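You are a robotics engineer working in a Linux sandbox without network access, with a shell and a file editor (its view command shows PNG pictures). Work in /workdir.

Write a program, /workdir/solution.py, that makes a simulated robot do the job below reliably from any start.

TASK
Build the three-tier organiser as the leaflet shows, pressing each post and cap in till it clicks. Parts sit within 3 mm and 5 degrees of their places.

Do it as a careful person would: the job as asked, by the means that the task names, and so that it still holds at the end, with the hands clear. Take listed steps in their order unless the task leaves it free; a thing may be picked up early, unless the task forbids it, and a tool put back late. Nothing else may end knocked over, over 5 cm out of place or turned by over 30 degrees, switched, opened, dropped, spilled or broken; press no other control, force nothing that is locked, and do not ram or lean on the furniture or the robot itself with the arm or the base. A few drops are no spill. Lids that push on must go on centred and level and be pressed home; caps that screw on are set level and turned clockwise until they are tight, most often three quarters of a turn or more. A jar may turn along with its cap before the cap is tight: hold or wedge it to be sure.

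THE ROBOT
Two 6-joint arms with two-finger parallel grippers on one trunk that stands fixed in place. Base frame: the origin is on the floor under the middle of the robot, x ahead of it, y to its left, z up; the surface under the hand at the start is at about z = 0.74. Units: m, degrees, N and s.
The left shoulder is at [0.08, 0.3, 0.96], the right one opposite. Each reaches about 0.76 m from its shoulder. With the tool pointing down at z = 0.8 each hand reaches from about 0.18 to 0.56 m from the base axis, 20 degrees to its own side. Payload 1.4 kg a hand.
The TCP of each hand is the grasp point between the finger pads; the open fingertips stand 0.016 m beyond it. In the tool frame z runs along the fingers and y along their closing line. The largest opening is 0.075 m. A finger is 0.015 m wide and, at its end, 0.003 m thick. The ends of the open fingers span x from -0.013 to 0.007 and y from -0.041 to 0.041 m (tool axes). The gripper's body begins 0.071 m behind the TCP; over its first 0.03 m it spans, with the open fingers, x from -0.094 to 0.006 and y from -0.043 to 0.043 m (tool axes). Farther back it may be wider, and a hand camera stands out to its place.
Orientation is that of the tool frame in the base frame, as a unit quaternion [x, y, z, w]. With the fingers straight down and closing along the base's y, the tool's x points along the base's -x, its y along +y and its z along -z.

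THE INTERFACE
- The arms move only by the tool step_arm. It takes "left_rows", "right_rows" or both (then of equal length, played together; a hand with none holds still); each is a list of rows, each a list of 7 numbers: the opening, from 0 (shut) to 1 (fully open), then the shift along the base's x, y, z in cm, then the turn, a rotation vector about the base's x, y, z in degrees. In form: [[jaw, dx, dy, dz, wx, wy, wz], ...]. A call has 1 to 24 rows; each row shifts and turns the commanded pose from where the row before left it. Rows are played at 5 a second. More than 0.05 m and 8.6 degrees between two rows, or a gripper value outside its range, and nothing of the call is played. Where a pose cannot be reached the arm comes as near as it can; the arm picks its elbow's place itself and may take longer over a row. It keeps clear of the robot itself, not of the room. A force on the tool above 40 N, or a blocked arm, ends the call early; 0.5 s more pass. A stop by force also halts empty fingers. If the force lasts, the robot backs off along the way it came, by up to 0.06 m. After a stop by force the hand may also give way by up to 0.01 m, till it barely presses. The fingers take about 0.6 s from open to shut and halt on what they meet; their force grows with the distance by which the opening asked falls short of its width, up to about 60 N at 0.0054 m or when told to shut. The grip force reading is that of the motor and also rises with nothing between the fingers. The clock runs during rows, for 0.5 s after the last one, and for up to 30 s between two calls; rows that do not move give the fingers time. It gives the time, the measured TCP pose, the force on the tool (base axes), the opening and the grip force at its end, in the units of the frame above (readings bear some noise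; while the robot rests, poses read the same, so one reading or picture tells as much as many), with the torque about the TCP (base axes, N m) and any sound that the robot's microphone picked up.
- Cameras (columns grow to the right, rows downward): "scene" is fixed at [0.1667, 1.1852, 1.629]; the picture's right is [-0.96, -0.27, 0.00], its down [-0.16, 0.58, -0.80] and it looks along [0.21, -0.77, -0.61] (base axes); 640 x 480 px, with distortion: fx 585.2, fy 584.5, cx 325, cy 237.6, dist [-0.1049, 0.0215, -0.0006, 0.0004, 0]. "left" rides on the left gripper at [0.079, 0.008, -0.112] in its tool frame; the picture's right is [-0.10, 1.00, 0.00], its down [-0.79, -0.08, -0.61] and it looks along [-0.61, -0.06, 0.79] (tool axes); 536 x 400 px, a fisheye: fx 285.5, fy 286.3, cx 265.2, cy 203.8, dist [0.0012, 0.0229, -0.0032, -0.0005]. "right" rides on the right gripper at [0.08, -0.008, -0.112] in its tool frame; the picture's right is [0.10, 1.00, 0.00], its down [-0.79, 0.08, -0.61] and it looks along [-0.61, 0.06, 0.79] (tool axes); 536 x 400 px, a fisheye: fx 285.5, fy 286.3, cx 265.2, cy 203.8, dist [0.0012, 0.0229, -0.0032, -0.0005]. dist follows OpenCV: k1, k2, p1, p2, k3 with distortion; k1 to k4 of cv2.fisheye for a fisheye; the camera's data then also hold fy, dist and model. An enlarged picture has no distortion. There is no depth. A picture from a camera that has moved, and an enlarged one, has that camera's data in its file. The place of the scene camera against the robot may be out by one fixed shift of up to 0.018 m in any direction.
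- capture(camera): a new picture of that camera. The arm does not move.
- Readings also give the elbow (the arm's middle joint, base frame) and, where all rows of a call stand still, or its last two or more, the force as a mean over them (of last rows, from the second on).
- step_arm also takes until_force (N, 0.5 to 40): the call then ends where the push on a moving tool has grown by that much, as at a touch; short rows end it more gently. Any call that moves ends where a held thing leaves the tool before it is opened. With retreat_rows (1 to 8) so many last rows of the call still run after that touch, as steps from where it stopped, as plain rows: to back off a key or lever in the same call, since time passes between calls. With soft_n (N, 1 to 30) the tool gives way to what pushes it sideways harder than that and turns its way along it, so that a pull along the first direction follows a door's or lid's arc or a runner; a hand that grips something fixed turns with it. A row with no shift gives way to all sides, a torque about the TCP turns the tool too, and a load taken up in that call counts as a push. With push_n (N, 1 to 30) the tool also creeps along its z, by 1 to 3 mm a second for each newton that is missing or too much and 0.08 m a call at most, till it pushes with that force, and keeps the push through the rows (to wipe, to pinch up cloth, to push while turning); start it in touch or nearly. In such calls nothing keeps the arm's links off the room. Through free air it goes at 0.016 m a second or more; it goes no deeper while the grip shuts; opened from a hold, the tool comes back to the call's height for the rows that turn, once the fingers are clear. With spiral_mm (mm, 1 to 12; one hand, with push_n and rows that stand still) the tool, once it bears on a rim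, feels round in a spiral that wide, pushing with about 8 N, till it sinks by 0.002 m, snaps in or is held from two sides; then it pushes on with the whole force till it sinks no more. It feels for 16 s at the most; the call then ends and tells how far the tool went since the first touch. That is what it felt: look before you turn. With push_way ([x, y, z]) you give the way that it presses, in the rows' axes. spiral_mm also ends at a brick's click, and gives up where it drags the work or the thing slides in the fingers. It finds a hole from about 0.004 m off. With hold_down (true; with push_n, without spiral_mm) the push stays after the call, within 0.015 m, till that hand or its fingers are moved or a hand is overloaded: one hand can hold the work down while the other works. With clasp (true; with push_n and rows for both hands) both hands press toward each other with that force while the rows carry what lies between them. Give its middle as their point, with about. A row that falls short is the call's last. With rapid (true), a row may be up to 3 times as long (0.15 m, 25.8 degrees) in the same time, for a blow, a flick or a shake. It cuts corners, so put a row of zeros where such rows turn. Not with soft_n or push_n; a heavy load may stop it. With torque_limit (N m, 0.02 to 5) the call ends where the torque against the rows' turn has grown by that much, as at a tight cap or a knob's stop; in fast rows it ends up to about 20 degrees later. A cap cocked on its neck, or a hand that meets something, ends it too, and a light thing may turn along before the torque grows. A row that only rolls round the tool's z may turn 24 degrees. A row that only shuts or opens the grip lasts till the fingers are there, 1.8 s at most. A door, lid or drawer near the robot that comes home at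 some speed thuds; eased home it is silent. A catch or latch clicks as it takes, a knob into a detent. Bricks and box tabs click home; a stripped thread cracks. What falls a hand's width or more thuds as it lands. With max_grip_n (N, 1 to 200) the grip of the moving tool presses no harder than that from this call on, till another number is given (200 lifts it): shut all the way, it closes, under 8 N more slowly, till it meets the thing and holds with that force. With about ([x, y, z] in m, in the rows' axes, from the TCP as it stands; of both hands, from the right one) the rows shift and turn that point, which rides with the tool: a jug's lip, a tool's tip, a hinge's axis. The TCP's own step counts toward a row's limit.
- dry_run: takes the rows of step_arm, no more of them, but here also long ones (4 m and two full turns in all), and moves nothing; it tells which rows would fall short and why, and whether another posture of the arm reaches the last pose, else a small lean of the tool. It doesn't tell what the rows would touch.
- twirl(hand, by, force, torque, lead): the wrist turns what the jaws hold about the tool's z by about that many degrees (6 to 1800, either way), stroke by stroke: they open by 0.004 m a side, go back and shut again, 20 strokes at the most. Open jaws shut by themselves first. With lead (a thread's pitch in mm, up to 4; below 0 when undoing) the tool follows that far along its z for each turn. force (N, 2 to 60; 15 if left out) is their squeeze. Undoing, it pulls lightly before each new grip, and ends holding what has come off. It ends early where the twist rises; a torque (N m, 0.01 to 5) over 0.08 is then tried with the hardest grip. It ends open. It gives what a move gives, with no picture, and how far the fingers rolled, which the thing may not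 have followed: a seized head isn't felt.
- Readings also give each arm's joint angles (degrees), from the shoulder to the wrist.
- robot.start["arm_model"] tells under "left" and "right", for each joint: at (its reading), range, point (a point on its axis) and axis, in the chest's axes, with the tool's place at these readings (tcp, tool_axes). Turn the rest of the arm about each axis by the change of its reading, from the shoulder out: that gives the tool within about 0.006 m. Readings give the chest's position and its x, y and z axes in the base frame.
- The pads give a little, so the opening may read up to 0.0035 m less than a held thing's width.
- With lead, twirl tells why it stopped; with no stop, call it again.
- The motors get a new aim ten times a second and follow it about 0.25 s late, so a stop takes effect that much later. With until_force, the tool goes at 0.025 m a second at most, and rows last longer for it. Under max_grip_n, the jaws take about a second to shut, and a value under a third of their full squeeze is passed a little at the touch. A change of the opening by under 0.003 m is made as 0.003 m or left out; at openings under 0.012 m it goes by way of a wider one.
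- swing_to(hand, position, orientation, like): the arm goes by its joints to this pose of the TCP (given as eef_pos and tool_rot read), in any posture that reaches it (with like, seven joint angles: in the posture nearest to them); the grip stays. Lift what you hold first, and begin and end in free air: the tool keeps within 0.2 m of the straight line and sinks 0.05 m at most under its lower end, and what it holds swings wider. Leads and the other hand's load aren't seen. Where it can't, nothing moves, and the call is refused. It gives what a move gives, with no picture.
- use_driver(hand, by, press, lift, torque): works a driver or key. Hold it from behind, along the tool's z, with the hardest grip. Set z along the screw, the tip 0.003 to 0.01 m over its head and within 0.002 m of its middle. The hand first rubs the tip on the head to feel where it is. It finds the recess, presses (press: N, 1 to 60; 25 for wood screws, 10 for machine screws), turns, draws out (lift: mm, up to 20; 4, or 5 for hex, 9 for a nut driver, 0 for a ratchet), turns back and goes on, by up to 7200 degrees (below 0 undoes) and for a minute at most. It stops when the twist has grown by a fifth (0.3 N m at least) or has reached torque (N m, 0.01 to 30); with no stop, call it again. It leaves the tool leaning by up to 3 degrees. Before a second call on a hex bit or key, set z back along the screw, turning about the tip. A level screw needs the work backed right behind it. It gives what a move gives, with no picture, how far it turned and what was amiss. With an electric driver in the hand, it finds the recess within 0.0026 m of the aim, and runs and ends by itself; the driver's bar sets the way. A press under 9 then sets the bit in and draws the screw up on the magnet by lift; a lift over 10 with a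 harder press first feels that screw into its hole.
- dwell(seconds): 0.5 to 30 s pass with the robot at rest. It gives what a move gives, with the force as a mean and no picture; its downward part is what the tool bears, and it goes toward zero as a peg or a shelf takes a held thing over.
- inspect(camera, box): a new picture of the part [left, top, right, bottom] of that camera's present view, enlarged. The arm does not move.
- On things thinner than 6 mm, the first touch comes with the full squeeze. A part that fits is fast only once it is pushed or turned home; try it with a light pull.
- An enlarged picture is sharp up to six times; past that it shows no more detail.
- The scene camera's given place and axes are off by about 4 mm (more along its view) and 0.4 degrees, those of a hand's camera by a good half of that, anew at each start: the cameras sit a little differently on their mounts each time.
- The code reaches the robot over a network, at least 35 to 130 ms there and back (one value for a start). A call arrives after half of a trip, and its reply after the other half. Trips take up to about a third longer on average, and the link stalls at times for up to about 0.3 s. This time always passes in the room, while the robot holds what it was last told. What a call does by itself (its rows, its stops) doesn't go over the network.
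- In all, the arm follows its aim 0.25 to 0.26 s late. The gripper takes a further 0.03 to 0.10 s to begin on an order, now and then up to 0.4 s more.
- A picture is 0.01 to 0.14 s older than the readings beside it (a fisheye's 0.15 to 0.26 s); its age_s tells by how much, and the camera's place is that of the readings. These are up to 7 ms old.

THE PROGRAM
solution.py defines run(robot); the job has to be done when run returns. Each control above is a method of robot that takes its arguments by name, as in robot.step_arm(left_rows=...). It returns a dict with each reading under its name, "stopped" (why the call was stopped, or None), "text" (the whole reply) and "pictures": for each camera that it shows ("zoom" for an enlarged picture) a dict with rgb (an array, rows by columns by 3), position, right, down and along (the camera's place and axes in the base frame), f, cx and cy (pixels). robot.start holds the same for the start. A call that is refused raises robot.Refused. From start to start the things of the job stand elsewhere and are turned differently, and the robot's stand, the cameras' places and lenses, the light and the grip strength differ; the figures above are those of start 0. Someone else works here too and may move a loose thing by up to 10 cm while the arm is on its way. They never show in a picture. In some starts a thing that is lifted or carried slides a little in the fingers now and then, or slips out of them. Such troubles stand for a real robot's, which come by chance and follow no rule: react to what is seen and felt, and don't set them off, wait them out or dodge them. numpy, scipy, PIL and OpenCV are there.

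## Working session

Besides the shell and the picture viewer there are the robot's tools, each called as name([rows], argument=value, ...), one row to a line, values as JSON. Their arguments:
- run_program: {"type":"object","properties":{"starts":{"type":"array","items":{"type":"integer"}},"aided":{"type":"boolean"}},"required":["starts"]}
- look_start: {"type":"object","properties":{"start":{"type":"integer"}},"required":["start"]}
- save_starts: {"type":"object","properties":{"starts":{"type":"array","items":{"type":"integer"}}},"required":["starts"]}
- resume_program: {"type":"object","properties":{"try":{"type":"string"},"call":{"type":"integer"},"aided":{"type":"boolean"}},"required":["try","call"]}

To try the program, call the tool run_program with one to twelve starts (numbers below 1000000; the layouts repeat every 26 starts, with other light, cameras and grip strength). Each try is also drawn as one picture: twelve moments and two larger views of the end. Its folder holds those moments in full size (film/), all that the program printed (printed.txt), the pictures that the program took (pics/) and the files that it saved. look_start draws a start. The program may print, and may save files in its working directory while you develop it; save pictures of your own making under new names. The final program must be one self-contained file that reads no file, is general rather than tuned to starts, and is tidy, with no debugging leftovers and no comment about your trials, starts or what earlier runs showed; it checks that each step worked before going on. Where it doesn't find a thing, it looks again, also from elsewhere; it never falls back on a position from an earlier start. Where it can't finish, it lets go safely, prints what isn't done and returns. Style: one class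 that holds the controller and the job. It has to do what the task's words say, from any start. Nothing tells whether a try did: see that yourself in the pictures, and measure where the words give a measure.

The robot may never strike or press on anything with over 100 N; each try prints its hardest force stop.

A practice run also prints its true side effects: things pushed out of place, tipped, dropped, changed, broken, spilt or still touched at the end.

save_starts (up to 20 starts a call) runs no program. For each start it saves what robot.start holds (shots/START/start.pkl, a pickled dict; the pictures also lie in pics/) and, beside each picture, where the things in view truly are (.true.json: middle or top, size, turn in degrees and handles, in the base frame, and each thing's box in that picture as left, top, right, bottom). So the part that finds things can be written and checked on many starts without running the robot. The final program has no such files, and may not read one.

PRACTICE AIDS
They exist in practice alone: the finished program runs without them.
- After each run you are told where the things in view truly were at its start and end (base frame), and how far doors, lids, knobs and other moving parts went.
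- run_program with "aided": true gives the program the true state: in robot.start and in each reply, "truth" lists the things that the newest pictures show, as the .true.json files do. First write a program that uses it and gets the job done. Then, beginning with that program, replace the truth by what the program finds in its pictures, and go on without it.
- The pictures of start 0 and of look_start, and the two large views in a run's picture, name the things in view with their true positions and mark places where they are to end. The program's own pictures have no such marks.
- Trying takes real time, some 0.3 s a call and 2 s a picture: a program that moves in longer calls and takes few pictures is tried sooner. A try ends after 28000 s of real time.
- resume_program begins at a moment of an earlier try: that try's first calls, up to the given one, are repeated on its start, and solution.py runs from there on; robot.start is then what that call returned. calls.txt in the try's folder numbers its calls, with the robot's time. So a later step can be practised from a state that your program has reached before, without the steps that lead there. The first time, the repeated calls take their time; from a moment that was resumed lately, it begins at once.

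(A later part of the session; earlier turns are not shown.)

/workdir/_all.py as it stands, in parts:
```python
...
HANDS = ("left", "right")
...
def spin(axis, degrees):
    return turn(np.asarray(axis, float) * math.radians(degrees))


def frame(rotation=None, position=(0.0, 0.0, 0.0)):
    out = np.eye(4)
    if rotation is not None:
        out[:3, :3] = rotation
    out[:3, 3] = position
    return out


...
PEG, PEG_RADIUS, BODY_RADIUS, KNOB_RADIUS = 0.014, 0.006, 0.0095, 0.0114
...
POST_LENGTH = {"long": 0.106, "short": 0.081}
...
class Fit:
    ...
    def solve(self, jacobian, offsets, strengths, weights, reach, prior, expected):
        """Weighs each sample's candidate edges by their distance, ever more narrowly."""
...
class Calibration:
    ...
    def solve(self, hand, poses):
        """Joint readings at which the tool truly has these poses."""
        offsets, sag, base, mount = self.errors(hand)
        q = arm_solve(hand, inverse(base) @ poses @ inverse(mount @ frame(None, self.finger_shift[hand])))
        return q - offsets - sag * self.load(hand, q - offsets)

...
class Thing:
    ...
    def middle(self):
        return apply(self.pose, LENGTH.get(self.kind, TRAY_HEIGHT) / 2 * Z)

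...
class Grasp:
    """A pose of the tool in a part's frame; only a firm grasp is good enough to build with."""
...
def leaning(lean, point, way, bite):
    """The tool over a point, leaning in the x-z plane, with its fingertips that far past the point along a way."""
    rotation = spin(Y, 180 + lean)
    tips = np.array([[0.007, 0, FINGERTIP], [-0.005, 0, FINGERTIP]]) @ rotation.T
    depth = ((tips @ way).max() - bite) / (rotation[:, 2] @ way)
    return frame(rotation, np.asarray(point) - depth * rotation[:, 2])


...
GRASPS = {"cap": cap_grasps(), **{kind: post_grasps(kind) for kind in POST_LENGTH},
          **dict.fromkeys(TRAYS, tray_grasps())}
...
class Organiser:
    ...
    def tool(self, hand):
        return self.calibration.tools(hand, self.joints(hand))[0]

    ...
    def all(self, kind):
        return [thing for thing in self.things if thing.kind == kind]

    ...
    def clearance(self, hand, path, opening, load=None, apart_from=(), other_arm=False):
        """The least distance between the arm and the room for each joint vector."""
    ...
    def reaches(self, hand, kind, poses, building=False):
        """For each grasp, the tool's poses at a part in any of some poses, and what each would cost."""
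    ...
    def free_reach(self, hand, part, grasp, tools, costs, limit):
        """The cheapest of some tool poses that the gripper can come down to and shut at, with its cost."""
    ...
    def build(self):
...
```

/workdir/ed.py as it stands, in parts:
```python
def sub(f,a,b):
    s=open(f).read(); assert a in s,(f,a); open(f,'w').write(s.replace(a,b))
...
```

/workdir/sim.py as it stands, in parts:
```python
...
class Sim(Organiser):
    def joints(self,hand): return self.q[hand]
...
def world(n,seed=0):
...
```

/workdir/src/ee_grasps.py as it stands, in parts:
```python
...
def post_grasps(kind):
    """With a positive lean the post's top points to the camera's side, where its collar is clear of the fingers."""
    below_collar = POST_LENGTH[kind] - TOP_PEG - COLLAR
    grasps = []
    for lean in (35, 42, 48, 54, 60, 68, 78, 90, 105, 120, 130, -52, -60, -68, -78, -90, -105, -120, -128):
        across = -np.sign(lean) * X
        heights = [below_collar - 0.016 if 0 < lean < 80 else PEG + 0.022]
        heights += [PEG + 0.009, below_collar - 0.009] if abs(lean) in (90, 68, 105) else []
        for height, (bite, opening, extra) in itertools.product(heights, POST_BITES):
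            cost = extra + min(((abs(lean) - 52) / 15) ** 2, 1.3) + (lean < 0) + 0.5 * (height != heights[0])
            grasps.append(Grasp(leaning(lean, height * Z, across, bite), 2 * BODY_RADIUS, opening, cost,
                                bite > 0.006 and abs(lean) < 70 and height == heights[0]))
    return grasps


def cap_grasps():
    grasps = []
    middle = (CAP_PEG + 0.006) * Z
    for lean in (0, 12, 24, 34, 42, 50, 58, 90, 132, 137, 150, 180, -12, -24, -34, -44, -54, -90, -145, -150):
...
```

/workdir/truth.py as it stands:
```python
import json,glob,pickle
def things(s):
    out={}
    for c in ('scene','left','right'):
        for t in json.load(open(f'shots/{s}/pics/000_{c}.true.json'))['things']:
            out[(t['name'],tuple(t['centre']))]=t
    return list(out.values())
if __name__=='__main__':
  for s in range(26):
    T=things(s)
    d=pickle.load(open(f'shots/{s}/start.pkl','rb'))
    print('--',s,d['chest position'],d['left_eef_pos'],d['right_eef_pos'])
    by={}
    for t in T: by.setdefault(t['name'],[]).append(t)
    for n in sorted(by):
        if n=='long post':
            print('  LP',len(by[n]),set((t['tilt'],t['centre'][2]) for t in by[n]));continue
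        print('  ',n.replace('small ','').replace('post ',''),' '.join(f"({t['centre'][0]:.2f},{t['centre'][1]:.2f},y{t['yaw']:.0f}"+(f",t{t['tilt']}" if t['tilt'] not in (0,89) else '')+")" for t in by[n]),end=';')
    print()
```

```bash
cd /workdir && cat src/k_build.py; cat build.py; cat x/full.py; cat sim.py; cat devtail.py
```

```text
    # ------------------------------------------------------------ building

    def record(self, kind, seat):
        """Adds a part to the model of the organiser."""
        self.built.append(Thing(kind, frame(None, seat[:3, 3])))
        self.base.shape = self.base.shape.joined(SHAPES[kind], seat[:3, 3])
        self.crown = (Shape() if kind in TRAYS else self.crown).joined(SHAPES[kind], seat[:3, 3])
        self.calibration.loosen_tray("cream", 0.001, 0.4)

    def sight_base(self, hand, reach):
        return self.sight_tray(hand, self.capture(hand), self.base, reach)

    def press(self, hand, point, clicks):
        """Presses down ever harder until the count of clicks rises; tells whether it did."""
        anchor = self.read_joints(hand)
        inward = unit((self.base.pose[:3, 3] - apply(self.tool(hand), point)) * [1, 1, 0])
        for force in PRESSES:
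            if self.clicks > clicks:
                break
            self.lean_on(hand, anchor, force * (0.03 * inward - Z), point)
            status(self, hand, force)
        return self.clicks > clicks

    def ease(self, hand, point):
        """Takes the push off the tool."""
        for force in (2.0, 0.0):
            self.lean_on(hand, self.read_joints(hand), -force * Z, point)

    def over_seat(self, hand, seat, height):
        """The tool's pose that holds its part at a height over a seat."""
        return shifted(self.base.pose @ seat, height * Z) @ inverse(self.held[hand].pose)

    def seat_error(self, hand, seat):
        """How far the held part's peg, or each of its sockets, is from its place."""
        part = self.held[hand]
        points = SOCKETS if part.kind in TRAYS else np.zeros((1, 3))
        return apply(self.tool(hand) @ part.pose, points) - apply(self.base.pose @ seat, points)

    def aim(self, hand, seat, entry, offset):
        """Holds the part just over its seat, by what the hand's camera sees of both."""
        part = self.held[hand]
        self.approach(hand, outlooks(part.kind, self.over_seat(hand, seat, 0.0)[None], self.base.pose[:3, 3])[0])
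        self.inspect_load(hand)
        before = self.base.pose
        if not self.sight_base(hand, 0.008):
            self.doubt_base()
            self.look(hand)
            if self.base.doubtful or apart(before, self.base.pose)[0] > 0.012:
                raise Trouble("the organiser is not where it was")
        for _ in range(3):
            self.settle(hand, shifted(self.over_seat(hand, seat, entry + 0.01), offset), part.pose[:3, 3], 0.0015)
            seen = self.inspect_load(hand, 0.003)
            if part.kind in LENGTH:
                self.sight_base(hand, 0.004)
            if np.linalg.norm((self.seat_error(hand, seat) - offset)[:, :2], axis=1).max() < 0.003:
                break
        audit(self, hand, part)
        if not seen:
            raise Trouble(f"cannot make out the {NAMES[part.kind]} in the fingers")

    def lower_in(self, hand, seat, entry, offset):
        """Lowers the held part into its seat with a light push; tells whether it went in."""
        part = self.held[hand]
        point = part.pose[:3, 3]
        self.settle(hand, shifted(self.over_seat(hand, seat, entry + 0.0015), offset), point, 0.001, 0.0025)
        note("entry", self.seat_error(hand, seat).mean(0) * 1000)
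        self.nudge(hand, shifted(self.over_seat(hand, seat, entry - 0.006), offset), point, touching=True)
        self.glide(hand, self.over_seat(hand, seat, 0.0), 0.003, touching=True)
        self.lean_on(hand, self.calibration.solve(hand, self.over_seat(hand, seat, 0.0)[None])[0], -3.0 * Z, point)
        if part.kind in TRAYS:
            self.inspect_load(hand, 0.004)
        note("height", self.seat_error(hand, seat)[:, 2] * 1000, self.seat_error(hand, seat).mean(0)[:2] * 1000)
        return self.seat_error(hand, seat)[:, 2].max() < 0.0045

    def insert(self, move):
        """Brings the held part over its seat, lowers it in and, unless it is a tray, presses it till it clicks."""
        hand, part = move.hand, move.part
        planned = inverse(self.base.pose) @ move.place @ inverse(move.grasp.pose)
        seat = min(self.seats(part.kind), key=lambda s: apart(s, planned)[0])
        seat[:3, :3] = spin(Z, 180 * round(yaw_of(planned) / 180) if part.kind in TRAYS else yaw_of(planned))
        entry = PEG if part.kind in POST_LENGTH else TOP_PEG
        for offset in AIMS:
            self.aim(hand, seat, entry, offset)
            clicks = self.clicks
            home = self.lower_in(hand, seat, entry, offset)
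            if part.kind in LENGTH:
                home = (home or self.clicks > clicks) and self.press(hand, part.pose[:3, 3], clicks)
            self.ease(hand, part.pose[:3, 3])
            if home:
                self.release(hand)
                self.record(part.kind, seat)
                self.withdraw(hand)
                return
            note("MISSED")
            self.glide(hand, shifted(self.tool(hand), 0.025 * Z), 0.005)
        raise Trouble(f"the {NAMES[part.kind]} does not go into its seat")

    # ------------------------------------------------------------ the job

    def plan_site(self):
        """The next move that clears the building site or brings the cream tray there; None once it is ready."""
        if self.site is None:
            self.site = self.choose_site()
            note("site", self.site[:2, 3], yaw_of(self.site), len(self.in_the_site(self.site)))
        parts = sorted(self.in_the_site(self.site), key=lambda p: -self.spacing(p.kind, p.pose, (p,), 0.04))
        move = next(filter(None, (self.plan_by_stages(part, 9.0) or self.plan_aside(part) for part in parts)), None)
        turned = abs(wrap(yaw_of(self.base.pose) - yaw_of(self.site), 180))
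        if move is None and (apart(self.base.pose, self.site)[0] > 0.015 or turned > 6):
            move = self.plan(self.base, [self.site], False) or self.plan_by_stages(self.base)
        return move

    def plan_part(self, kind):
        """The next move towards seating a part of this kind, by way of the table if there is no good direct one."""
        move = None
        for part in self.all(kind):
            move = self.plan(part, self.targets(part), True, move.cost if move else np.inf) or move
        if move is None or move.cost > 5.0:
            direct = move
            for part in self.all(kind):
                limit = np.inf if move is None else move.cost + (move is direct)
                move = self.plan_by_stages(part, limit) or move
        for part in self.all(kind):
            move = move or self.plan_aside(part)
        if move is None:
            raise Trouble(f"there is no way to take a {NAMES[kind]}")
        return move

    def advance(self, kind):
        """Makes one move towards seating a part of this kind."""
        if self.last_seen or kind in self.missing():
            self.search(12 if not self.all(kind) or self.base.doubtful else 5)
        if not self.all(kind) or self.base.doubtful:
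            raise Trouble(f"cannot find the {NAMES['cream' if self.base.doubtful else kind]}")
        move = None if self.built else self.plan_site()
        if move is None:
            self.site = self.base.pose
            move = self.plan_rescue() or self.plan_part(kind)
        note("move", show(self, move))
        try:
            self.pick(move)
            (self.insert if move.building else self.lay_down)(move)
        except Trouble:
            move.part.setbacks.append((move.hand, move.grasp))
            raise

    def free_hands(self):
        """Lifts each hand clear and sets down what it still holds."""
        for hand in HANDS:
            part = self.held[hand]
            if part and not self.holds(hand):
                self.last_seen.append(apply(self.tool(hand), part.middle))
                self.held[hand] = None
                if part is self.base:
                    self.things.append(part)
                    part.pose, part.doubtful = self.calibration.tray(part.kind), True
            if self.clearance(hand, self.joints(hand), self.opening[hand], self.held[hand])[0] < 0.015:
                self.withdraw(hand)
            if self.held[hand]:
                move = self.plan_release(hand)
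                if move is None:
                    raise Trouble(f"there is no room to put the {NAMES[part.kind]} down")
                self.lay_down(move)

    def get_ready(self):
        for hand in HANDS:
            self.set_opening(hand, 0.03)
            self.find_fingers(hand)
        self.survey()
        self.search(12)
        self.base = self.thing("cream")
        if self.base is None:
            raise Trouble("cannot find the cream tray")

    def build(self):
        if self.base is None:
            self.get_ready()
        for kind in SEAT_HEIGHT:
            attempts, troubled = 0, False
            while self.seats(kind):
                checkpoint(self, kind)
                done = len(self.built)
                try:
                    if troubled:
                        self.free_hands()
                    troubled = False
                    self.advance(kind)
                except Trouble as trouble:
                    note("TROUBLE", trouble)
                    troubled = True
                    if attempts >= PATIENCE:
                        raise
                attempts = 0 if len(self.built) > done else attempts + 1
                if attempts > 2 * PATIENCE:
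                    raise Trouble(f"no headway with the {NAMES[kind]}")

    def finish(self):
        """Lets go of everything and moves both hands out of the way."""
        for _ in range(4):
            try:
                self.free_hands()
                for hand in HANDS:
                    self.park(hand)
                return
            except Trouble:
                continue

    def run(self):
        try:
            self.build()
        except Trouble as trouble:
            undone = [f"{len(self.seats(kind))} x {NAMES[kind]}" for kind in SEAT_HEIGHT if self.seats(kind)]
            print(f"Stopped, since {trouble}. Not fitted: {', '.join(undone)}.")
        else:
            print("The organiser is built; all posts and caps clicked.")
        finally:
            self.finish()


def run(robot):
    Organiser(robot).run()
import glob,sys,re
s=''.join(open(f).read() for f in sorted(glob.glob('/workdir/src/*.py')))
if len(sys.argv)>1: s+=open('/workdir/devtail.py').read()+'\n'+open(sys.argv[1]).read()
else: s=re.sub(r'(?m)^ +(note|status|audit|checkpoint|remark)\(.*\n','',s)
open('/workdir/solution.py','w').write(s); compile(s,'solution.py','exec')
def run(robot):
    o,_=begin(robot); t=time.time()
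    try: o.run()
    except BaseException: note(traceback.format_exc()); raise
    finally: print('real',round(o.robot.wait),round(time.time()-t),'troubles',open('notes.txt').read().count('TROUBLE'),'missed',open('notes.txt').read().count('MISSED'))
import os
os.environ['OMP_NUM_THREADS']=os.environ['OPENBLAS_NUM_THREADS']='1'
from top import *
import dev
from multiprocessing import Pool
cv2.setNumThreads(1); dev.PATIENCE=3
class Sim(Organiser):
    def joints(self,hand): return self.q[hand]
    def follow(self,hand,path,touching=False,rest=0): self.q[hand]=np.reshape(path,(-1,6))[-1]
    def set_opening(self,hand,opening): self.opening[hand]=opening
    def search(self,looks): self.last_seen=[]
    def review(self,part): self.line_.append('review')
    def go(self,hand,pose): self.q[hand]=self.calibration.solve(hand,pose[None])[0]
    def pick(self,move):
        hand,part,grasp=move.hand,move.part,move.grasp
        self.line_.append(f'{part.kind[:2].upper() if move.building else part.kind[:2]}{move.cost:.0f}'); self.moves.append(move)
        self.park(OTHER[hand]); self.set_opening(hand,grasp.opening); self.approach(hand,shifted(move.pick,HOVER*Z)); self.line(hand,move.pick,0.01)
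        self.things.remove(part); self.held[hand],self.grip[hand]=part,grasp; part.pose=inverse(grasp.pose); self.opening[hand]=0.0
    def aim(self,hand,seat,entry,offset): self.approach(hand,outlooks(self.held[hand].kind,self.over_seat(hand,seat,0.0)[None],self.base.pose[:3,3])[0]); self.line(hand,self.over_seat(hand,seat,entry+0.01),0.01); self.go(hand,self.over_seat(hand,seat,0))
    def lower_in(self,*a): return True
    def press(self,*a): return True
    def ease(self,*a): pass
    def withdraw(self,hand): self.glide(hand,shifted(self.tool(hand),HOVER*Z))
    def lay_down(self,move):
        hand,part,target=move.hand,move.part,move.place@inverse(move.grasp.pose)
        self.approach(hand,shifted(move.place,0.04*Z)); self.go(hand,move.place); self.release(hand); part.pose,part.setbacks=target,[]; part.come_to_rest(); self.things.append(part); self.withdraw(hand)
def world(n,seed=0):
    o=Sim.__new__(Sim); o.__dict__.update(Organiser(Replay('23:28')).__dict__) if False else None
    restore(o,f'/workdir/x/worlds/ck_{n:04d}.pkl'); o.robot=None; o.q={h:PARKED.copy() for h in HANDS}; o.line_=[]; o.moves=[]
    for t in o.things:
        for k,v in Thing(t.kind,None).__dict__.items(): t.__dict__.setdefault(k,v)
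    o.base=o.thing('cream'); o.random=np.random.default_rng(seed); rng=np.random.default_rng(seed*100+n)
    if seed:
        pool=pickle.load(open('/workdir/x/pool.pkl','rb'))
        o.things=[t for t in o.things if t.kind not in('short','cap')]
        for kind in ('short',)*4+('cap',)*4:
            while True:
                x,y=pool[kind][rng.integers(len(pool[kind]))]+rng.normal(0,0.015,2)+[o.all('holder')[0].middle[0]-0.38,0]
                t=Thing(kind,resting_pose(kind,'lying' if kind=='short' else 'inverted' if rng.random()<0.06 else 'upright',x,y,rng.uniform(0,360)))
                if min(np.linalg.norm((t.middle-arm_base(h))[:2]) for h in HANDS)<0.66 and x>0.24 and o.spacing(kind,t.pose,(),0.02)>0.007: o.add(t); break
    return o
def one(a):
    n,seed=a; t=time.time(); o=world(n,seed); tr=[]
    dev.note=lambda *a: tr.append(str(a[1])) if a[0]=='TROUBLE' else None
    try: o.build(); res='ok'
    except Trouble as e: res=f'FAIL {e}'; cv2.imwrite(f'/workdir/pics/f_{n}_{seed}.png',topview(o,ret=True)[:,:,::-1])
    return f'{n}/{seed} {res} {time.time()-t:.0f}s n={len(o.moves)} {" ".join(o.line_)} {sorted(set(tr)) if tr else ""}'
if __name__=='__main__':
    have=[int(f[-8:-4]) for f in sorted(glob.glob('x/worlds/ck_*.pkl'))]
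    jobs=[]
    for a in sys.argv[1:]:
        n,_,s=a.partition('/'); jobs+=[(k,int(s or 0)) for k in (have if n=='all' else [int(n)])]
    with Pool(2) as P:
        for l in P.imap(one,jobs): print(l,flush=True)


# ================= development harness (not part of the final program)
import pickle, os, time, traceback, json
np.set_printoptions(precision=2, suppress=True, linewidth=170)
KIND={'small cream tray':'cream','small green tray':'green','small blue tray':'blue','long post':'long','short post':'short','post cap':'cap','post holder':'holder'}
def note(*a):
    with open('notes.txt','a') as f: print(*a,file=f)
def strip(r):
    r=dict(r); r['pictures']={k:{a:b for a,b in p.items() if a!='rgb'} for k,p in r.get('pictures',{}).items()}; return r
class Recorder:
    def __init__(self, robot, n=0):
        self.robot, self.start, self.Refused, self.n = robot, robot.start, robot.Refused, n
        self.file=open('log.pkl','wb'); self.truth=robot.start.get('truth'); self.wait=0
        self.put('start',{},robot.start)
    def put(self,name,kw,r):
        s=strip(r)
        for k,p in r.get('pictures',{}).items(): s['pictures'][k]['png']=cv2.imencode('.png',np.ascontiguousarray(p['rgb']),[cv2.IMWRITE_PNG_COMPRESSION,1])[1]
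        pickle.dump((self.n,name,kw,s),self.file); self.file.flush()
    def __getattr__(self,name):
        def call(**kw):
            t=time.time(); r=getattr(self.robot,name)(**kw); self.n+=1; self.wait+=time.time()-t
            if r.get('truth'): self.truth=r['truth']
            self.put(name,kw,r); return r
        return call
def checkpoint(o,label):
    if not isinstance(o.robot,Recorder): return
    d={k:v for k,v in o.__dict__.items() if k!='robot'}; d['reading']=strip(d['reading'])
    d['lens']={h:lean(v) for h,v in d['lens'].items()}
    class P(pickle.Pickler):
        def reducer_override(s,obj):
            if type(obj).__name__ in ('Thing','Shape','View','Calibration','Move','Grasp','Friction'): return (dict,({'__cls':type(obj).__name__},),None,None,iter(obj.__dict__.items()))
            return NotImplemented
    with open(f'ck_{o.robot.n:04d}.pkl','wb') as f: P(f).dump(d)
    note(f'[ck {o.robot.n} t={o.reading["clock"]:.0f}]',label)
def lean(v):
    w=View.__new__(View); w.__dict__={k:x for k,x in v.__dict__.items() if k not in('rgb','tone','usable')}; return w
def revive(x,memo):
    if id(x) in memo: return memo[id(x)]
    if isinstance(x,dict):
        if '__cls' in x:
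            c=globals()[x['__cls']]; o=memo[id(x)]=c.__new__(c); o.__dict__={k:revive(v,memo) for k,v in x.items() if k!='__cls'}; return o
        return {k:revive(v,memo) for k,v in x.items()}
    if isinstance(x,(list,tuple)): return type(x)(revive(v,memo) for v in x)
    return x
def restore(o,path):
    raw=pickle.load(open(path,'rb')); o.__dict__.update(revive(raw,{}))
    for t in o.things+[t for t in o.held.values() if t]:
        [t.__dict__.setdefault(k,v) for k,v in Thing(t.kind,None).__dict__.items()]
        if t is not o.base: t.shape=SHAPES[t.kind]
def begin(robot):
    """Organiser, restored from /workdir/resume.txt when this is a resumed try."""
    if robot.start['clock']>0:
        path=open('/workdir/resume.txt').read().strip(); o=Organiser.__new__(Organiser)
        o.robot=Recorder(robot,int(path[-8:-4])); restore(o,path); o.reading.update({k:v for k,v in robot.start.items() if k!='pictures'}); return o,True
    return Organiser(Recorder(robot)),False
def layout_truth():
    s=int(os.getcwd().split('start')[-1].split('_')[0])%26; out={}
    for c in ('scene','left','right'):
        for t in json.load(open(f'/workdir/shots/{s}/pics/000_{c}.true.json'))['things']: out[(t['name'],tuple(t['centre']))]=t
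    return list(out.values())
def compare(o,truth):
    left=list(o.things); line=[]
    for t in truth:
        k=KIND.get(t['name'])
        if not k: continue
        c=np.array(t['centre']); m=min([x for x in left if x.kind==k],key=lambda x:np.linalg.norm(x.middle[:2]-c[:2]),default=None)
        if m is None or np.linalg.norm(m.middle[:2]-c[:2])>0.03: line.append(f'MISSING {k}{c}'); continue
        left.remove(m); e=np.linalg.norm(m.middle[:2]-c[:2])*1000
        ax=spin(Z,t['yaw'])@spin(Y,t['tilt'])
        a=angle_between(ax[:,2],m.pose[:3,2]) if k in LENGTH else abs(wrap(yaw_of(m.pose)-t['yaw'],180))
        line.append(f'{k[0:2]}{e:.0f}'+(f'/ANGLE{a:.0f}' if a>5 else ''))
    print(' '.join(line),'| extra:',[(x.kind,x.attitude,x.middle[:2].round(2).tolist()) for x in left if x.kind!='holder'])
def status(o,hand,label=''):
    T,pl,ax=arm_chain(hand,o.read_joints(hand)); F=np.array(o.reading[hand+'_force']); M=np.array(o.reading[hand+'_moment'])
    tau=(np.cross(ax[0],T[0,:3,3]-pl[0])@F)+ax[0]@M
    extra=[l for l in o.reading['text'].split('\n') if not l.startswith(('left','right','chest','clock'))]
    note(label,'p',(o.tool(hand)[:3,3]*1000).round(1),'F',F,*extra)
def remark(o):
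    extra=[l for l in o.reading['text'].split('\n') if not l.startswith(('left','right','chest','clock')) and l.strip() and 'heard: snap'!=l.strip()]
    if extra: note('REMARK',getattr(o.robot,'n',0),*extra)
def show(o,m):
    if not m: return 'none'
    g=m.grasp; up=inverse(g.pose)[:3,2]
    return f'{"BUILD" if m.building else "shift"} {m.part.kind} {m.hand} cost {m.cost:.1f} beta {np.degrees(np.arctan2(up[0],-up[2])):.0f} pick {o.calibration.solve(m.hand,m.pick[None])[0].round()} place {o.calibration.solve(m.hand,m.place[None])[0].round()}'
def audit(o,hand,part):
    """estimated against true place of the held part, relative to the cream tray (aided runs)"""
    T=o.robot.__dict__.get('truth')
    if not T: return
    T=T['things'] if isinstance(T,dict) else T
    est=apply(o.tool(hand)@part.pose,(LENGTH.get(part.kind,0.03)/2)*Z)-apply(o.base.pose,0.011*Z)
    c=[t for t in T if KIND.get(t['name'])=='cream']; p=[t for t in T if KIND.get(t['name'])==part.kind]
    if not c or not p: return
    rel=[(np.array(t['centre'])-c[0]['centre'],t) for t in p]; r,t=min(rel,key=lambda x:np.linalg.norm(x[0]-est))
    note('audit true-est',((r-est)*1000).round(1),'tilt',t['tilt'])
```

```bash
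cd /workdir && python3 build.py && python3 -m pyflakes solution.py 2>&1 | head; grep -n "note(\|status(\|audit(\|checkpoint(\|remark(" solution.py | head; wc solution.py; cat nt.sh; cat top.py | head -40; cat ed.py
```

```text
python3.13: No module named pyflakes
  2193  13201 111055 solution.py
#!/bin/bash
a=${1%%:*}; b=${1#*:}; [ "$a" = "$1" ] && b='*'
d=$(ls -d /workdir/runs/$(printf %03d $a)_start$b)
grep -v -E "^(relocate|sight|load|settled|width|down|[0-9]+\.0 .*\]$)" $d/notes.txt | cut -c1-140 | tail -${2:-70}; echo ...; tail -${3:-6} $d/notes.txt
from dev import *
def topview(o,path='pics/a.png',extra=(),ret=False,S=1000):
    W,H=int(1.5*S),int(0.85*S)
    def px(p): return (int(W/2-p[1]*S),int((0.95-p[0])*S))
    im=np.full((H,W,3),235,np.uint8)
    yy,xx=np.mgrid[:H,:W]; P=np.stack([0.95-yy/S,(W/2-xx)/S],-1)
    c=o.clutter[Chart.cells(P)]; im[c<0]=(150,150,150)
    hull=cv2.convexHull(np.float32(o.ground))[:,0]; cv2.polylines(im,[np.array([px(p) for p in hull])],True,(200,170,120),1)
    col={'cream':(200,180,90),'green':(40,170,70),'blue':(50,110,220),'long':(160,60,20),'short':(220,60,160),'cap':(220,20,20),'holder':(180,130,40)}
    for t in list(o.things)+list(extra):
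        if t.kind=='holder':
            h=HOLDER_SIZE/2; cv2.polylines(im,[np.array([px(apply(t.pose,h*[i,j,0])) for i,j in((1,1),(1,-1),(-1,-1),(-1,1))])],True,col[t.kind],2); continue
        b=part_balls(t.kind)
        for p,r in zip(apply(t.pose,b[:,:3]),b[:,3]): cv2.circle(im,px(p),int(r*S),col[t.kind],-1 if t.attitude!='inverted' else 2)
        if t.kind in LENGTH and t.attitude=='lying': cv2.circle(im,px(apply(t.pose,LENGTH[t.kind]*Z)),3,(0,0,0),-1)
    for h in HANDS: cv2.circle(im,px(arm_base(h)+0.05*X),8,(0,0,0),-1)
    if ret: return im
    cv2.imwrite(path,im[:,:,::-1])
def ck(r,n=-1):
    o=Organiser.__new__(Organiser); f=sorted(glob.glob(rundir(r)+'/ck_*.pkl'))
    restore(o,f[n] if n<=0 else rundir(r)+f'/ck_{n:04d}.pkl'); o.robot=None; return o
if __name__=='__main__':
    ims=[topview(ck(r),ret=True) for r in sys.argv[1:]]
    mont(ims,'pics/a.png',1 if len(ims)<3 else 2,(900,510))
def sub(f,a,b):
    s=open(f).read(); assert a in s,(f,a); open(f,'w').write(s.replace(a,b))
def between(f,a,b,new):
    s=open(f).read(); i=s.index(a); j=s.index(b,i) if b else len(s); open(f,'w').write(s[:i]+new+s[j:])
```

run_program(starts=[27])

```text
start 27: the program ran to its end; ended at 1020 s after 677 calls; force stops 0; side effects: none; picture: runs/024_start27/film.png
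truly, at the start (base frame, m): small cream tray middle [0.527, 0.003, 0.759], turned 177.0 degrees; small green tray middle [0.533, 0.299, 0.755], turned 68.0 degrees; small blue tray middle [0.551, -0.377, 0.755], turned -89.0 degrees; long post middle [0.281, 0.243, 0.8], turned -87.0 degrees; long post middle [0.284, 0.195, 0.8], turned -87.0 degrees; long post middle [0.286, 0.147, 0.8], turned -87.0 degrees; long post middle [0.288, 0.099, 0.8], turned -87.0 degrees; short post middle [0.606, -0.216, 0.75], turned 78.0 degrees; short post middle [0.406, -0.496, 0.75], turned 143.0 degrees; short post middle [0.271, -0.264, 0.75], turned 64.0 degrees; short post middle [0.353, -0.148, 0.75], turned -144.0 degrees; post cap middle [0.391, 0.1, 0.753], turned -104.0 degrees; post cap middle [0.347, 0.319, 0.753], turned -162.0 degrees; post cap middle [0.392, -0.399, 0.753], turned 167.0 degrees; post cap middle [0.503, -0.22, 0.753], turned -2.0 degrees; post holder middle [0.283, 0.219, 0.75], turned -87.0 degrees
truly, at the end (base frame, m): small cream tray middle [0.372, -0.017, 0.759], turned -135.0 degrees; small green tray middle [0.372, -0.017, 0.873], turned 44.0 degrees; small blue tray middle [0.372, -0.017, 0.958], turned 44.0 degrees; long post middle [0.396, 0.084, 0.817], turned 93.0 degrees; long post middle [0.271, -0.04, 0.817], turned -96.0 degrees; long post middle [0.348, -0.118, 0.817], turned -79.0 degrees; long post middle [0.473, 0.006, 0.817], turned -113.0 degrees; short post middle [0.348, -0.118, 0.915], turned -73.0 degrees; short post middle [0.271, -0.04, 0.915], turned 62.0 degrees; short post middle [0.473, 0.005, 0.915], turned -58.0 degrees; short post middle [0.396, 0.084, 0.915], turned -147.0 degrees; post cap middle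 [0.27, -0.039, 0.975], turned -129.0 degrees; post cap middle [0.396, 0.084, 0.975], turned 137.0 degrees; post cap middle [0.473, 0.005, 0.975], turned -148.0 degrees; post cap middle [0.347, -0.118, 0.975], turned 25.0 degrees; post holder middle [0.33, -0.37, 0.75], turned -90.0 degrees
The organiser is built; all posts and caps clicked.
```

View /workdir/runs/024_start27/film.png

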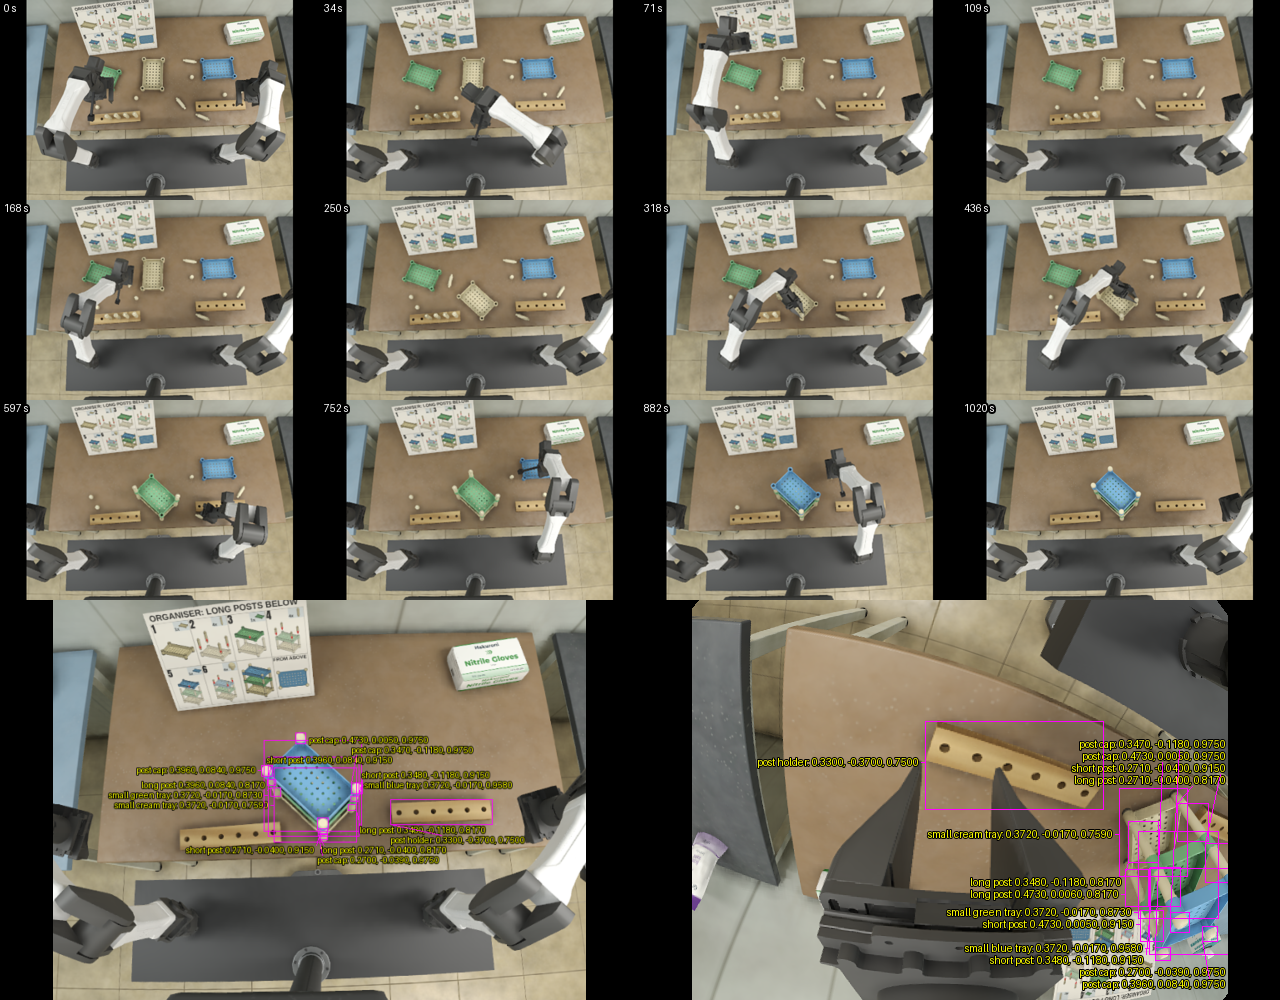

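```bash
cd /workdir && cp solution.py old/final_024.py; cat x/survey.py; cat t22.py
```

```text
def run(robot):
    o,_=begin(robot); t=time.time()
    try: o.get_ready()
    finally:
        checkpoint(o,'surveyed')
        compare(o,layout_truth()); print('holders',len(o.all('holder')),o.sightings,round(time.time()-t),'search',open('notes.txt').read().count('search'),'fingers',[bool(v.any()) for v in o.calibration.finger_shift.values()])
from dev import *
import dev
from truth import things
from multiprocessing import Pool
def one(r):
    t=time.time(); msgs=[]
    dev.note=lambda *a: msgs.append(a[0]) if a[0] in('gone','REMARK recalibrating') else None
    o=resurvey(r); s=int(r.split(':')[1])%26; left=list(o.things); line=[]; E=[]
    for th in things(s):
        k=KIND.get(th['name'])
        if not k: continue
        c=np.array(th['centre']); m=min([x for x in left if x.kind==k],key=lambda x:np.linalg.norm(x.middle[:2]-c[:2]),default=None)
        if m is None or np.linalg.norm(m.middle[:2]-c[:2])>0.035: line.append(f'MISSING {k}{c}'); continue
        left.remove(m); E.append((m.middle-c)[:2]*1000)
        if k=='cap' and (m.attitude!='upright' or th['tilt']>5): line.append(f'cap:{m.attitude}/{th["tilt"]}')
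    E=np.array(E); o.robot,p=None,o.robot
    d={k:v for k,v in o.__dict__.items()}; o.robot=Recorder.__new__(Recorder); o.robot.__dict__['n']=s
    os.chdir('/workdir/x/worlds'); checkpoint(o,''); os.chdir('/workdir')
    return f'{r} mean {E.mean(0).round()} spread {np.abs(E-E.mean(0)).max():.0f} {line} extra {[(x.kind,x.middle[:2].round(2).tolist()) for x in left if x.kind!="holder"]} holders {len(o.all("holder"))} {o.sightings} zooms {p.zooms}/{p.made} {msgs} {time.time()-t:.0f}s'
if __name__=='__main__':
    os.makedirs('x/worlds',exist_ok=True)
    with Pool(2) as P:
        for l in P.imap(one,sys.argv[1:]): print(l)
```

```bash
cd /workdir && cat t25.py; cat > t26.py <<'E'
from sim import *
o=world(2)
p=max(o.all('short'),key=lambda t:t.middle[0]); print(p.middle,p.pose[:3,2])
L=POST_LENGTH['short']
for lean in (35,38,42,48,-128,-135,-140,-143):
  for height,w in ((0.006,.012),(0.021,.019),(L-0.005,.012),(L-0.016,.0216),(L-.025,.019)):
    for swing in (0,15,-15,30,-30):
      for bite in (0.007,0.004):
        pose=leaning(lean,height*Z,-np.sign(lean)*X,bite)
        pose=frame(None,height*Z)@frame(spin(X,swing))@frame(None,-height*Z)@pose
        g=Grasp(pose,w,w+0.012,0,False); GRASPS['short']=[g]
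        for h in HANDS:
            tools,c=o.reaches(h,'short',[p.pose])
            if np.isfinite(c).any():
                b,cost=o.free_reach(h,p,g,tools[0],c[0],np.inf)
                if b is not None: print(lean,round(height,3),swing,bite,h,round(cost,1),o.calibration.solve(h,b[None])[0].round())
E
python3 t26.py
```

```text
from sim import *
for n in (2,20):
    o=world(n); o.site=o.choose_site(); print('site',o.site[:2,3],yaw_of(o.site))
    for part in o.all('short'):
        for mode in ('now','nobase'):
            things=o.things
            if mode=='nobase': o.things=[t for t in things if t is not o.base]
            out=[]
            for hand in HANDS:
                tools,costs=o.reaches(hand,'short',[part.pose])
                ok=[(round(g.cost+o.free_reach(hand,part,g,tools[i],costs[i],np.inf)[1],1),i) for i,g in enumerate(GRASPS['short']) if np.isfinite(costs[i].min())]
                out.append((len(ok),min(ok,default=None)))
            o.things=things
            print(n,part.middle.round(3),round(np.degrees(np.arctan2(part.pose[1,2],part.pose[0,2]))),mode,out)
ims=[cv2.imread(f'pics/f_{n}_0.png')[:,:,::-1] for n in (2,20)]; mont(ims,'pics/a.png',1,(900,510))
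[0.69 0.02 0.75] [0.53 0.85 0.02]
-128 0.006 0 0.004 right 2.1 [ 25.  78.  36.  23.  80. -37.]
-128 0.006 15 0.004 right 1.4 [ 27.  74.  48.  12.  89. -24.]
-128 0.006 -15 0.004 right 3.2 [ 26.  79.  35.  26.  80. -54.]
-128 0.006 30 0.004 right 1.3 [ 29.  73.  51.   7. 100. -11.]
-128 0.021 15 0.004 right 2.6 [ 27.  79.  36.  18.  90. -23.]
-128 0.021 30 0.004 right 2.3 [ 29.  78.  40.  12. 100. -10.]
-135 0.006 15 0.007 right 1.7 [ 24.  73.  50.   7.  80. -20.]
-135 0.006 15 0.004 right 0.4 [ 24.  72.  53.   7.  79. -20.]
-135 0.006 -15 0.004 right 2.0 [ 24.  73.  49.  14.  73. -55.]
-135 0.006 30 0.007 right 2.0 [26. 72. 55.  2. 92. -7.]
-135 0.006 30 0.004 right 0.7 [26. 70. 57.  1. 92. -7.]
-135 0.006 -30 0.004 right 2.3 [ 25.  77.  39.  26.  75. -72.]
-135 0.021 15 0.007 right 2.2 [ 25.  78.  40.  13.  80. -19.]
-135 0.021 15 0.004 right 0.8 [ 25.  76.  43.  11.  80. -19.]
-135 0.021 30 0.007 right 1.9 [27. 76. 46.  7. 92. -7.]
-135 0.021 30 0.004 right 0.5 [27. 74. 48.  6. 92. -7.]
-140 0.006 15 0.007 right 1.5 [ 21.  74.  50.   7.  71. -15.]
-140 0.006 30 0.007 right 1.8 [24. 71. 55.  2. 85. -3.]
-140 0.006 30 0.004 right 0.4 [24. 70. 57.  1. 85. -3.]
-140 0.006 -30 0.004 right 2.0 [ 23.  75.  44.  21.  69. -73.]
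-140 0.021 15 0.007 right 1.0 [ 22.  79.  40.  12.  72. -14.]
-140 0.021 15 0.004 right 0.4 [ 22.  77.  43.  11.  72. -14.]
-140 0.021 30 0.007 right 0.7 [25. 76. 46.  6. 85. -2.]
-140 0.021 30 0.004 right 0.5 [25. 74. 49.  5. 85. -2.]
-143 0.006 30 0.007 right 1.8 [22. 73. 51.  6. 78.  2.]
-143 0.006 30 0.004 right 0.8 [22. 72. 53.  5. 78.  2.]
-143 0.006 -30 0.004 right 1.9 [ 22.  74.  46.  19.  65. -73.]
-143 0.021 15 0.004 right 1.4 [20. 80. 36. 15. 65. -9.]
-143 0.021 30 0.007 right 1.9 [23. 78. 41. 11. 79.  2.]
-143 0.021 30 0.004 right 0.7 [23. 76. 44. 10. 79.  2.]
-143 0.056 0 0.004 right 2.7 [ 25.  82.  36.   7.  71. -34.]
```

```bash
cd /workdir && python3 - <<'E'
from ed import *
sub('src/ee_grasps.py','''                                bite > 0.006 and abs(lean) < 70 and height == heights[0]))
    return grasps
''','''                                bite > 0.006 and abs(lean) < 70 and height == heights[0]))
    for lean, swing in itertools.product((38, 45, -135, -142), (0, -14, 14, -28, 28)):
        end = frame(spin(X, swing), (below_collar - 0.006 if lean > 0 else PEG + 0.007) * Z)
        grasps.append(Grasp(end @ leaning(lean, 0 * Z, -np.sign(lean) * X, 0.006), 0.022 + abs(swing) / 4000, 0.038,
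                            3.0 + abs(swing) / 7, False))
    return grasps
''')
sub('src/ee_grasps.py','''    """With a positive lean the post's top points to the camera's side, where its collar is clear of the fingers."""
''','''    """With a positive lean the post's top points to the camera's side, where its collar is clear of the fingers.
    The last grasps take a post askew by its end, to fetch it from the edge of the arm's reach."""
''')
E
cat > t27.py <<'E'
from sim import *
n=int(sys.argv[1]); o=world(n)
orig=Sim.route
def route(self,hand,goal):
    try: return orig(self,hand,goal)
    except Trouble:
        start=self.joints(hand); print('ROUTE',hand,self.held[hand] and self.held[hand].kind,start.round(),goal.round(),self.clearance(hand,[start,goal],self.opening[hand],self.held[hand],other_arm=True)*1000, self.tool(hand)[:3,3].round(3), self.calibration.tools(hand,goal)[0][:3,3].round(3))
        path=np.linspace(start,goal,25); print((self.clearance(hand,path,self.opening[hand],self.held[hand],other_arm=True)*1000).round())
        raise
Sim.route=route
dev.note=lambda *a: print(*a) if a[0]=='TROUBLE' else None
try: o.build()
except Trouble as e: print('FAIL',e)
print(o.line_)
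E
(timeout 560 python3 t27.py 1 > /tmp/a1.txt; timeout 300 python3 t27.py 2 >/tmp/a2.txt) & (timeout 280 python3 t27.py 4 > /tmp/a4.txt;  timeout 280 python3 t27.py 5 > /tmp/a5.txt); wait; tail -n 20 /tmp/a[1245].txt
```

```text
==> /tmp/a1.txt <==
ROUTE right None [-45.   0. 100.  78.  90. -60.] [ 61.  21. 128. -22.  90.  -2.] [40.    5.38] [ 0.22 -0.5   1.  ] [0.28 0.1  0.84]
[40. 40. 40. 40. 40. 40. 40. 40. 40. 40. 40. 40. 40. 40. 40. 40. 40. 40. 40. 40. 40. 31.  6. -4.  5.]
TROUBLE the right arm has no free way
['sh4', 'ca1', 'cr1', 'LO1', 'LO1', 'LO1', 'LO1', 'LO1', 'GR1', 'SH1', 'SH2', 'sh5', 'SH1', 'sh7', 'SH1', 'BL1', 'CA1', 'CA1', 'CA1', 'CA1']

==> /tmp/a2.txt <==
ROUTE right None [ 29.  20. 126. -18.  90.   1.] [-45.   0. 100.  78.  90. -60.] [ 5.98 40.  ] [ 0.46 -0.07  0.85] [ 0.21 -0.5   1.  ]
[ 6. -4. 19. 40. 40. 40. 40. 40. 40. 40. 40. 40. 40. 40. 40. 40. 40. 40. 40. 40. 40. 40. 40. 40. 40.]
TROUBLE the right arm has no free way
['sh4', 'cr0', 'sh9', 'LO1', 'LO1', 'LO1', 'LO1', 'LO2', 'GR1', 'SH2', 'SH2', 'SH2', 'SH3', 'BL1', 'CA1', 'CA1', 'CA1', 'CA1']

==> /tmp/a4.txt <==
ROUTE left None [-45.  -0. 100.  78.  90. -60.] [ 21.  11. 141. -18.  58. -25.] [40.    5.91] [0.21 0.49 0.99] [0.38 0.1  0.83]
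[40. 40. 40. 40. 40. 40. 40. 40. 40. 40. 40. 40. 40. 40. 40. 40. 38. 37. 35. 34. 32. 31. 10. -7.  6.]
TROUBLE the left arm has no free way
['cr0', 'LO1', 'LO1', 'LO1', 'LO1', 'LO2', 'GR1', 'SH2', 'SH3', 'SH3', 'sh6', 'SH2', 'BL1', 'CA1', 'CA1', 'CA1', 'CA1']

==> /tmp/a5.txt <==
ROUTE right None [ 33.  16. 130. -20.  87.  -4.] [-45.   0. 100.  78.  90. -60.] [ 5.97 40.  ] [ 0.43 -0.06  0.85] [ 0.21 -0.5   0.99]
[ 6. -5. 19. 40. 40. 40. 40. 40. 40. 40. 40. 40. 40. 40. 40. 40. 40. 40. 40. 40. 40. 40. 40. 40. 40.]
TROUBLE the right arm has no free way
TROUBLE the right arm cannot follow that line
['sh3', 'cr0', 'LO1', 'LO1', 'LO1', 'LO1', 'GR0', 'GR1', 'SH1', 'SH3', 'SH3', 'SH4', 'bl5', 'BL1', 'CA1', 'CA1', 'CA1', 'ca10', 'CA3']
```

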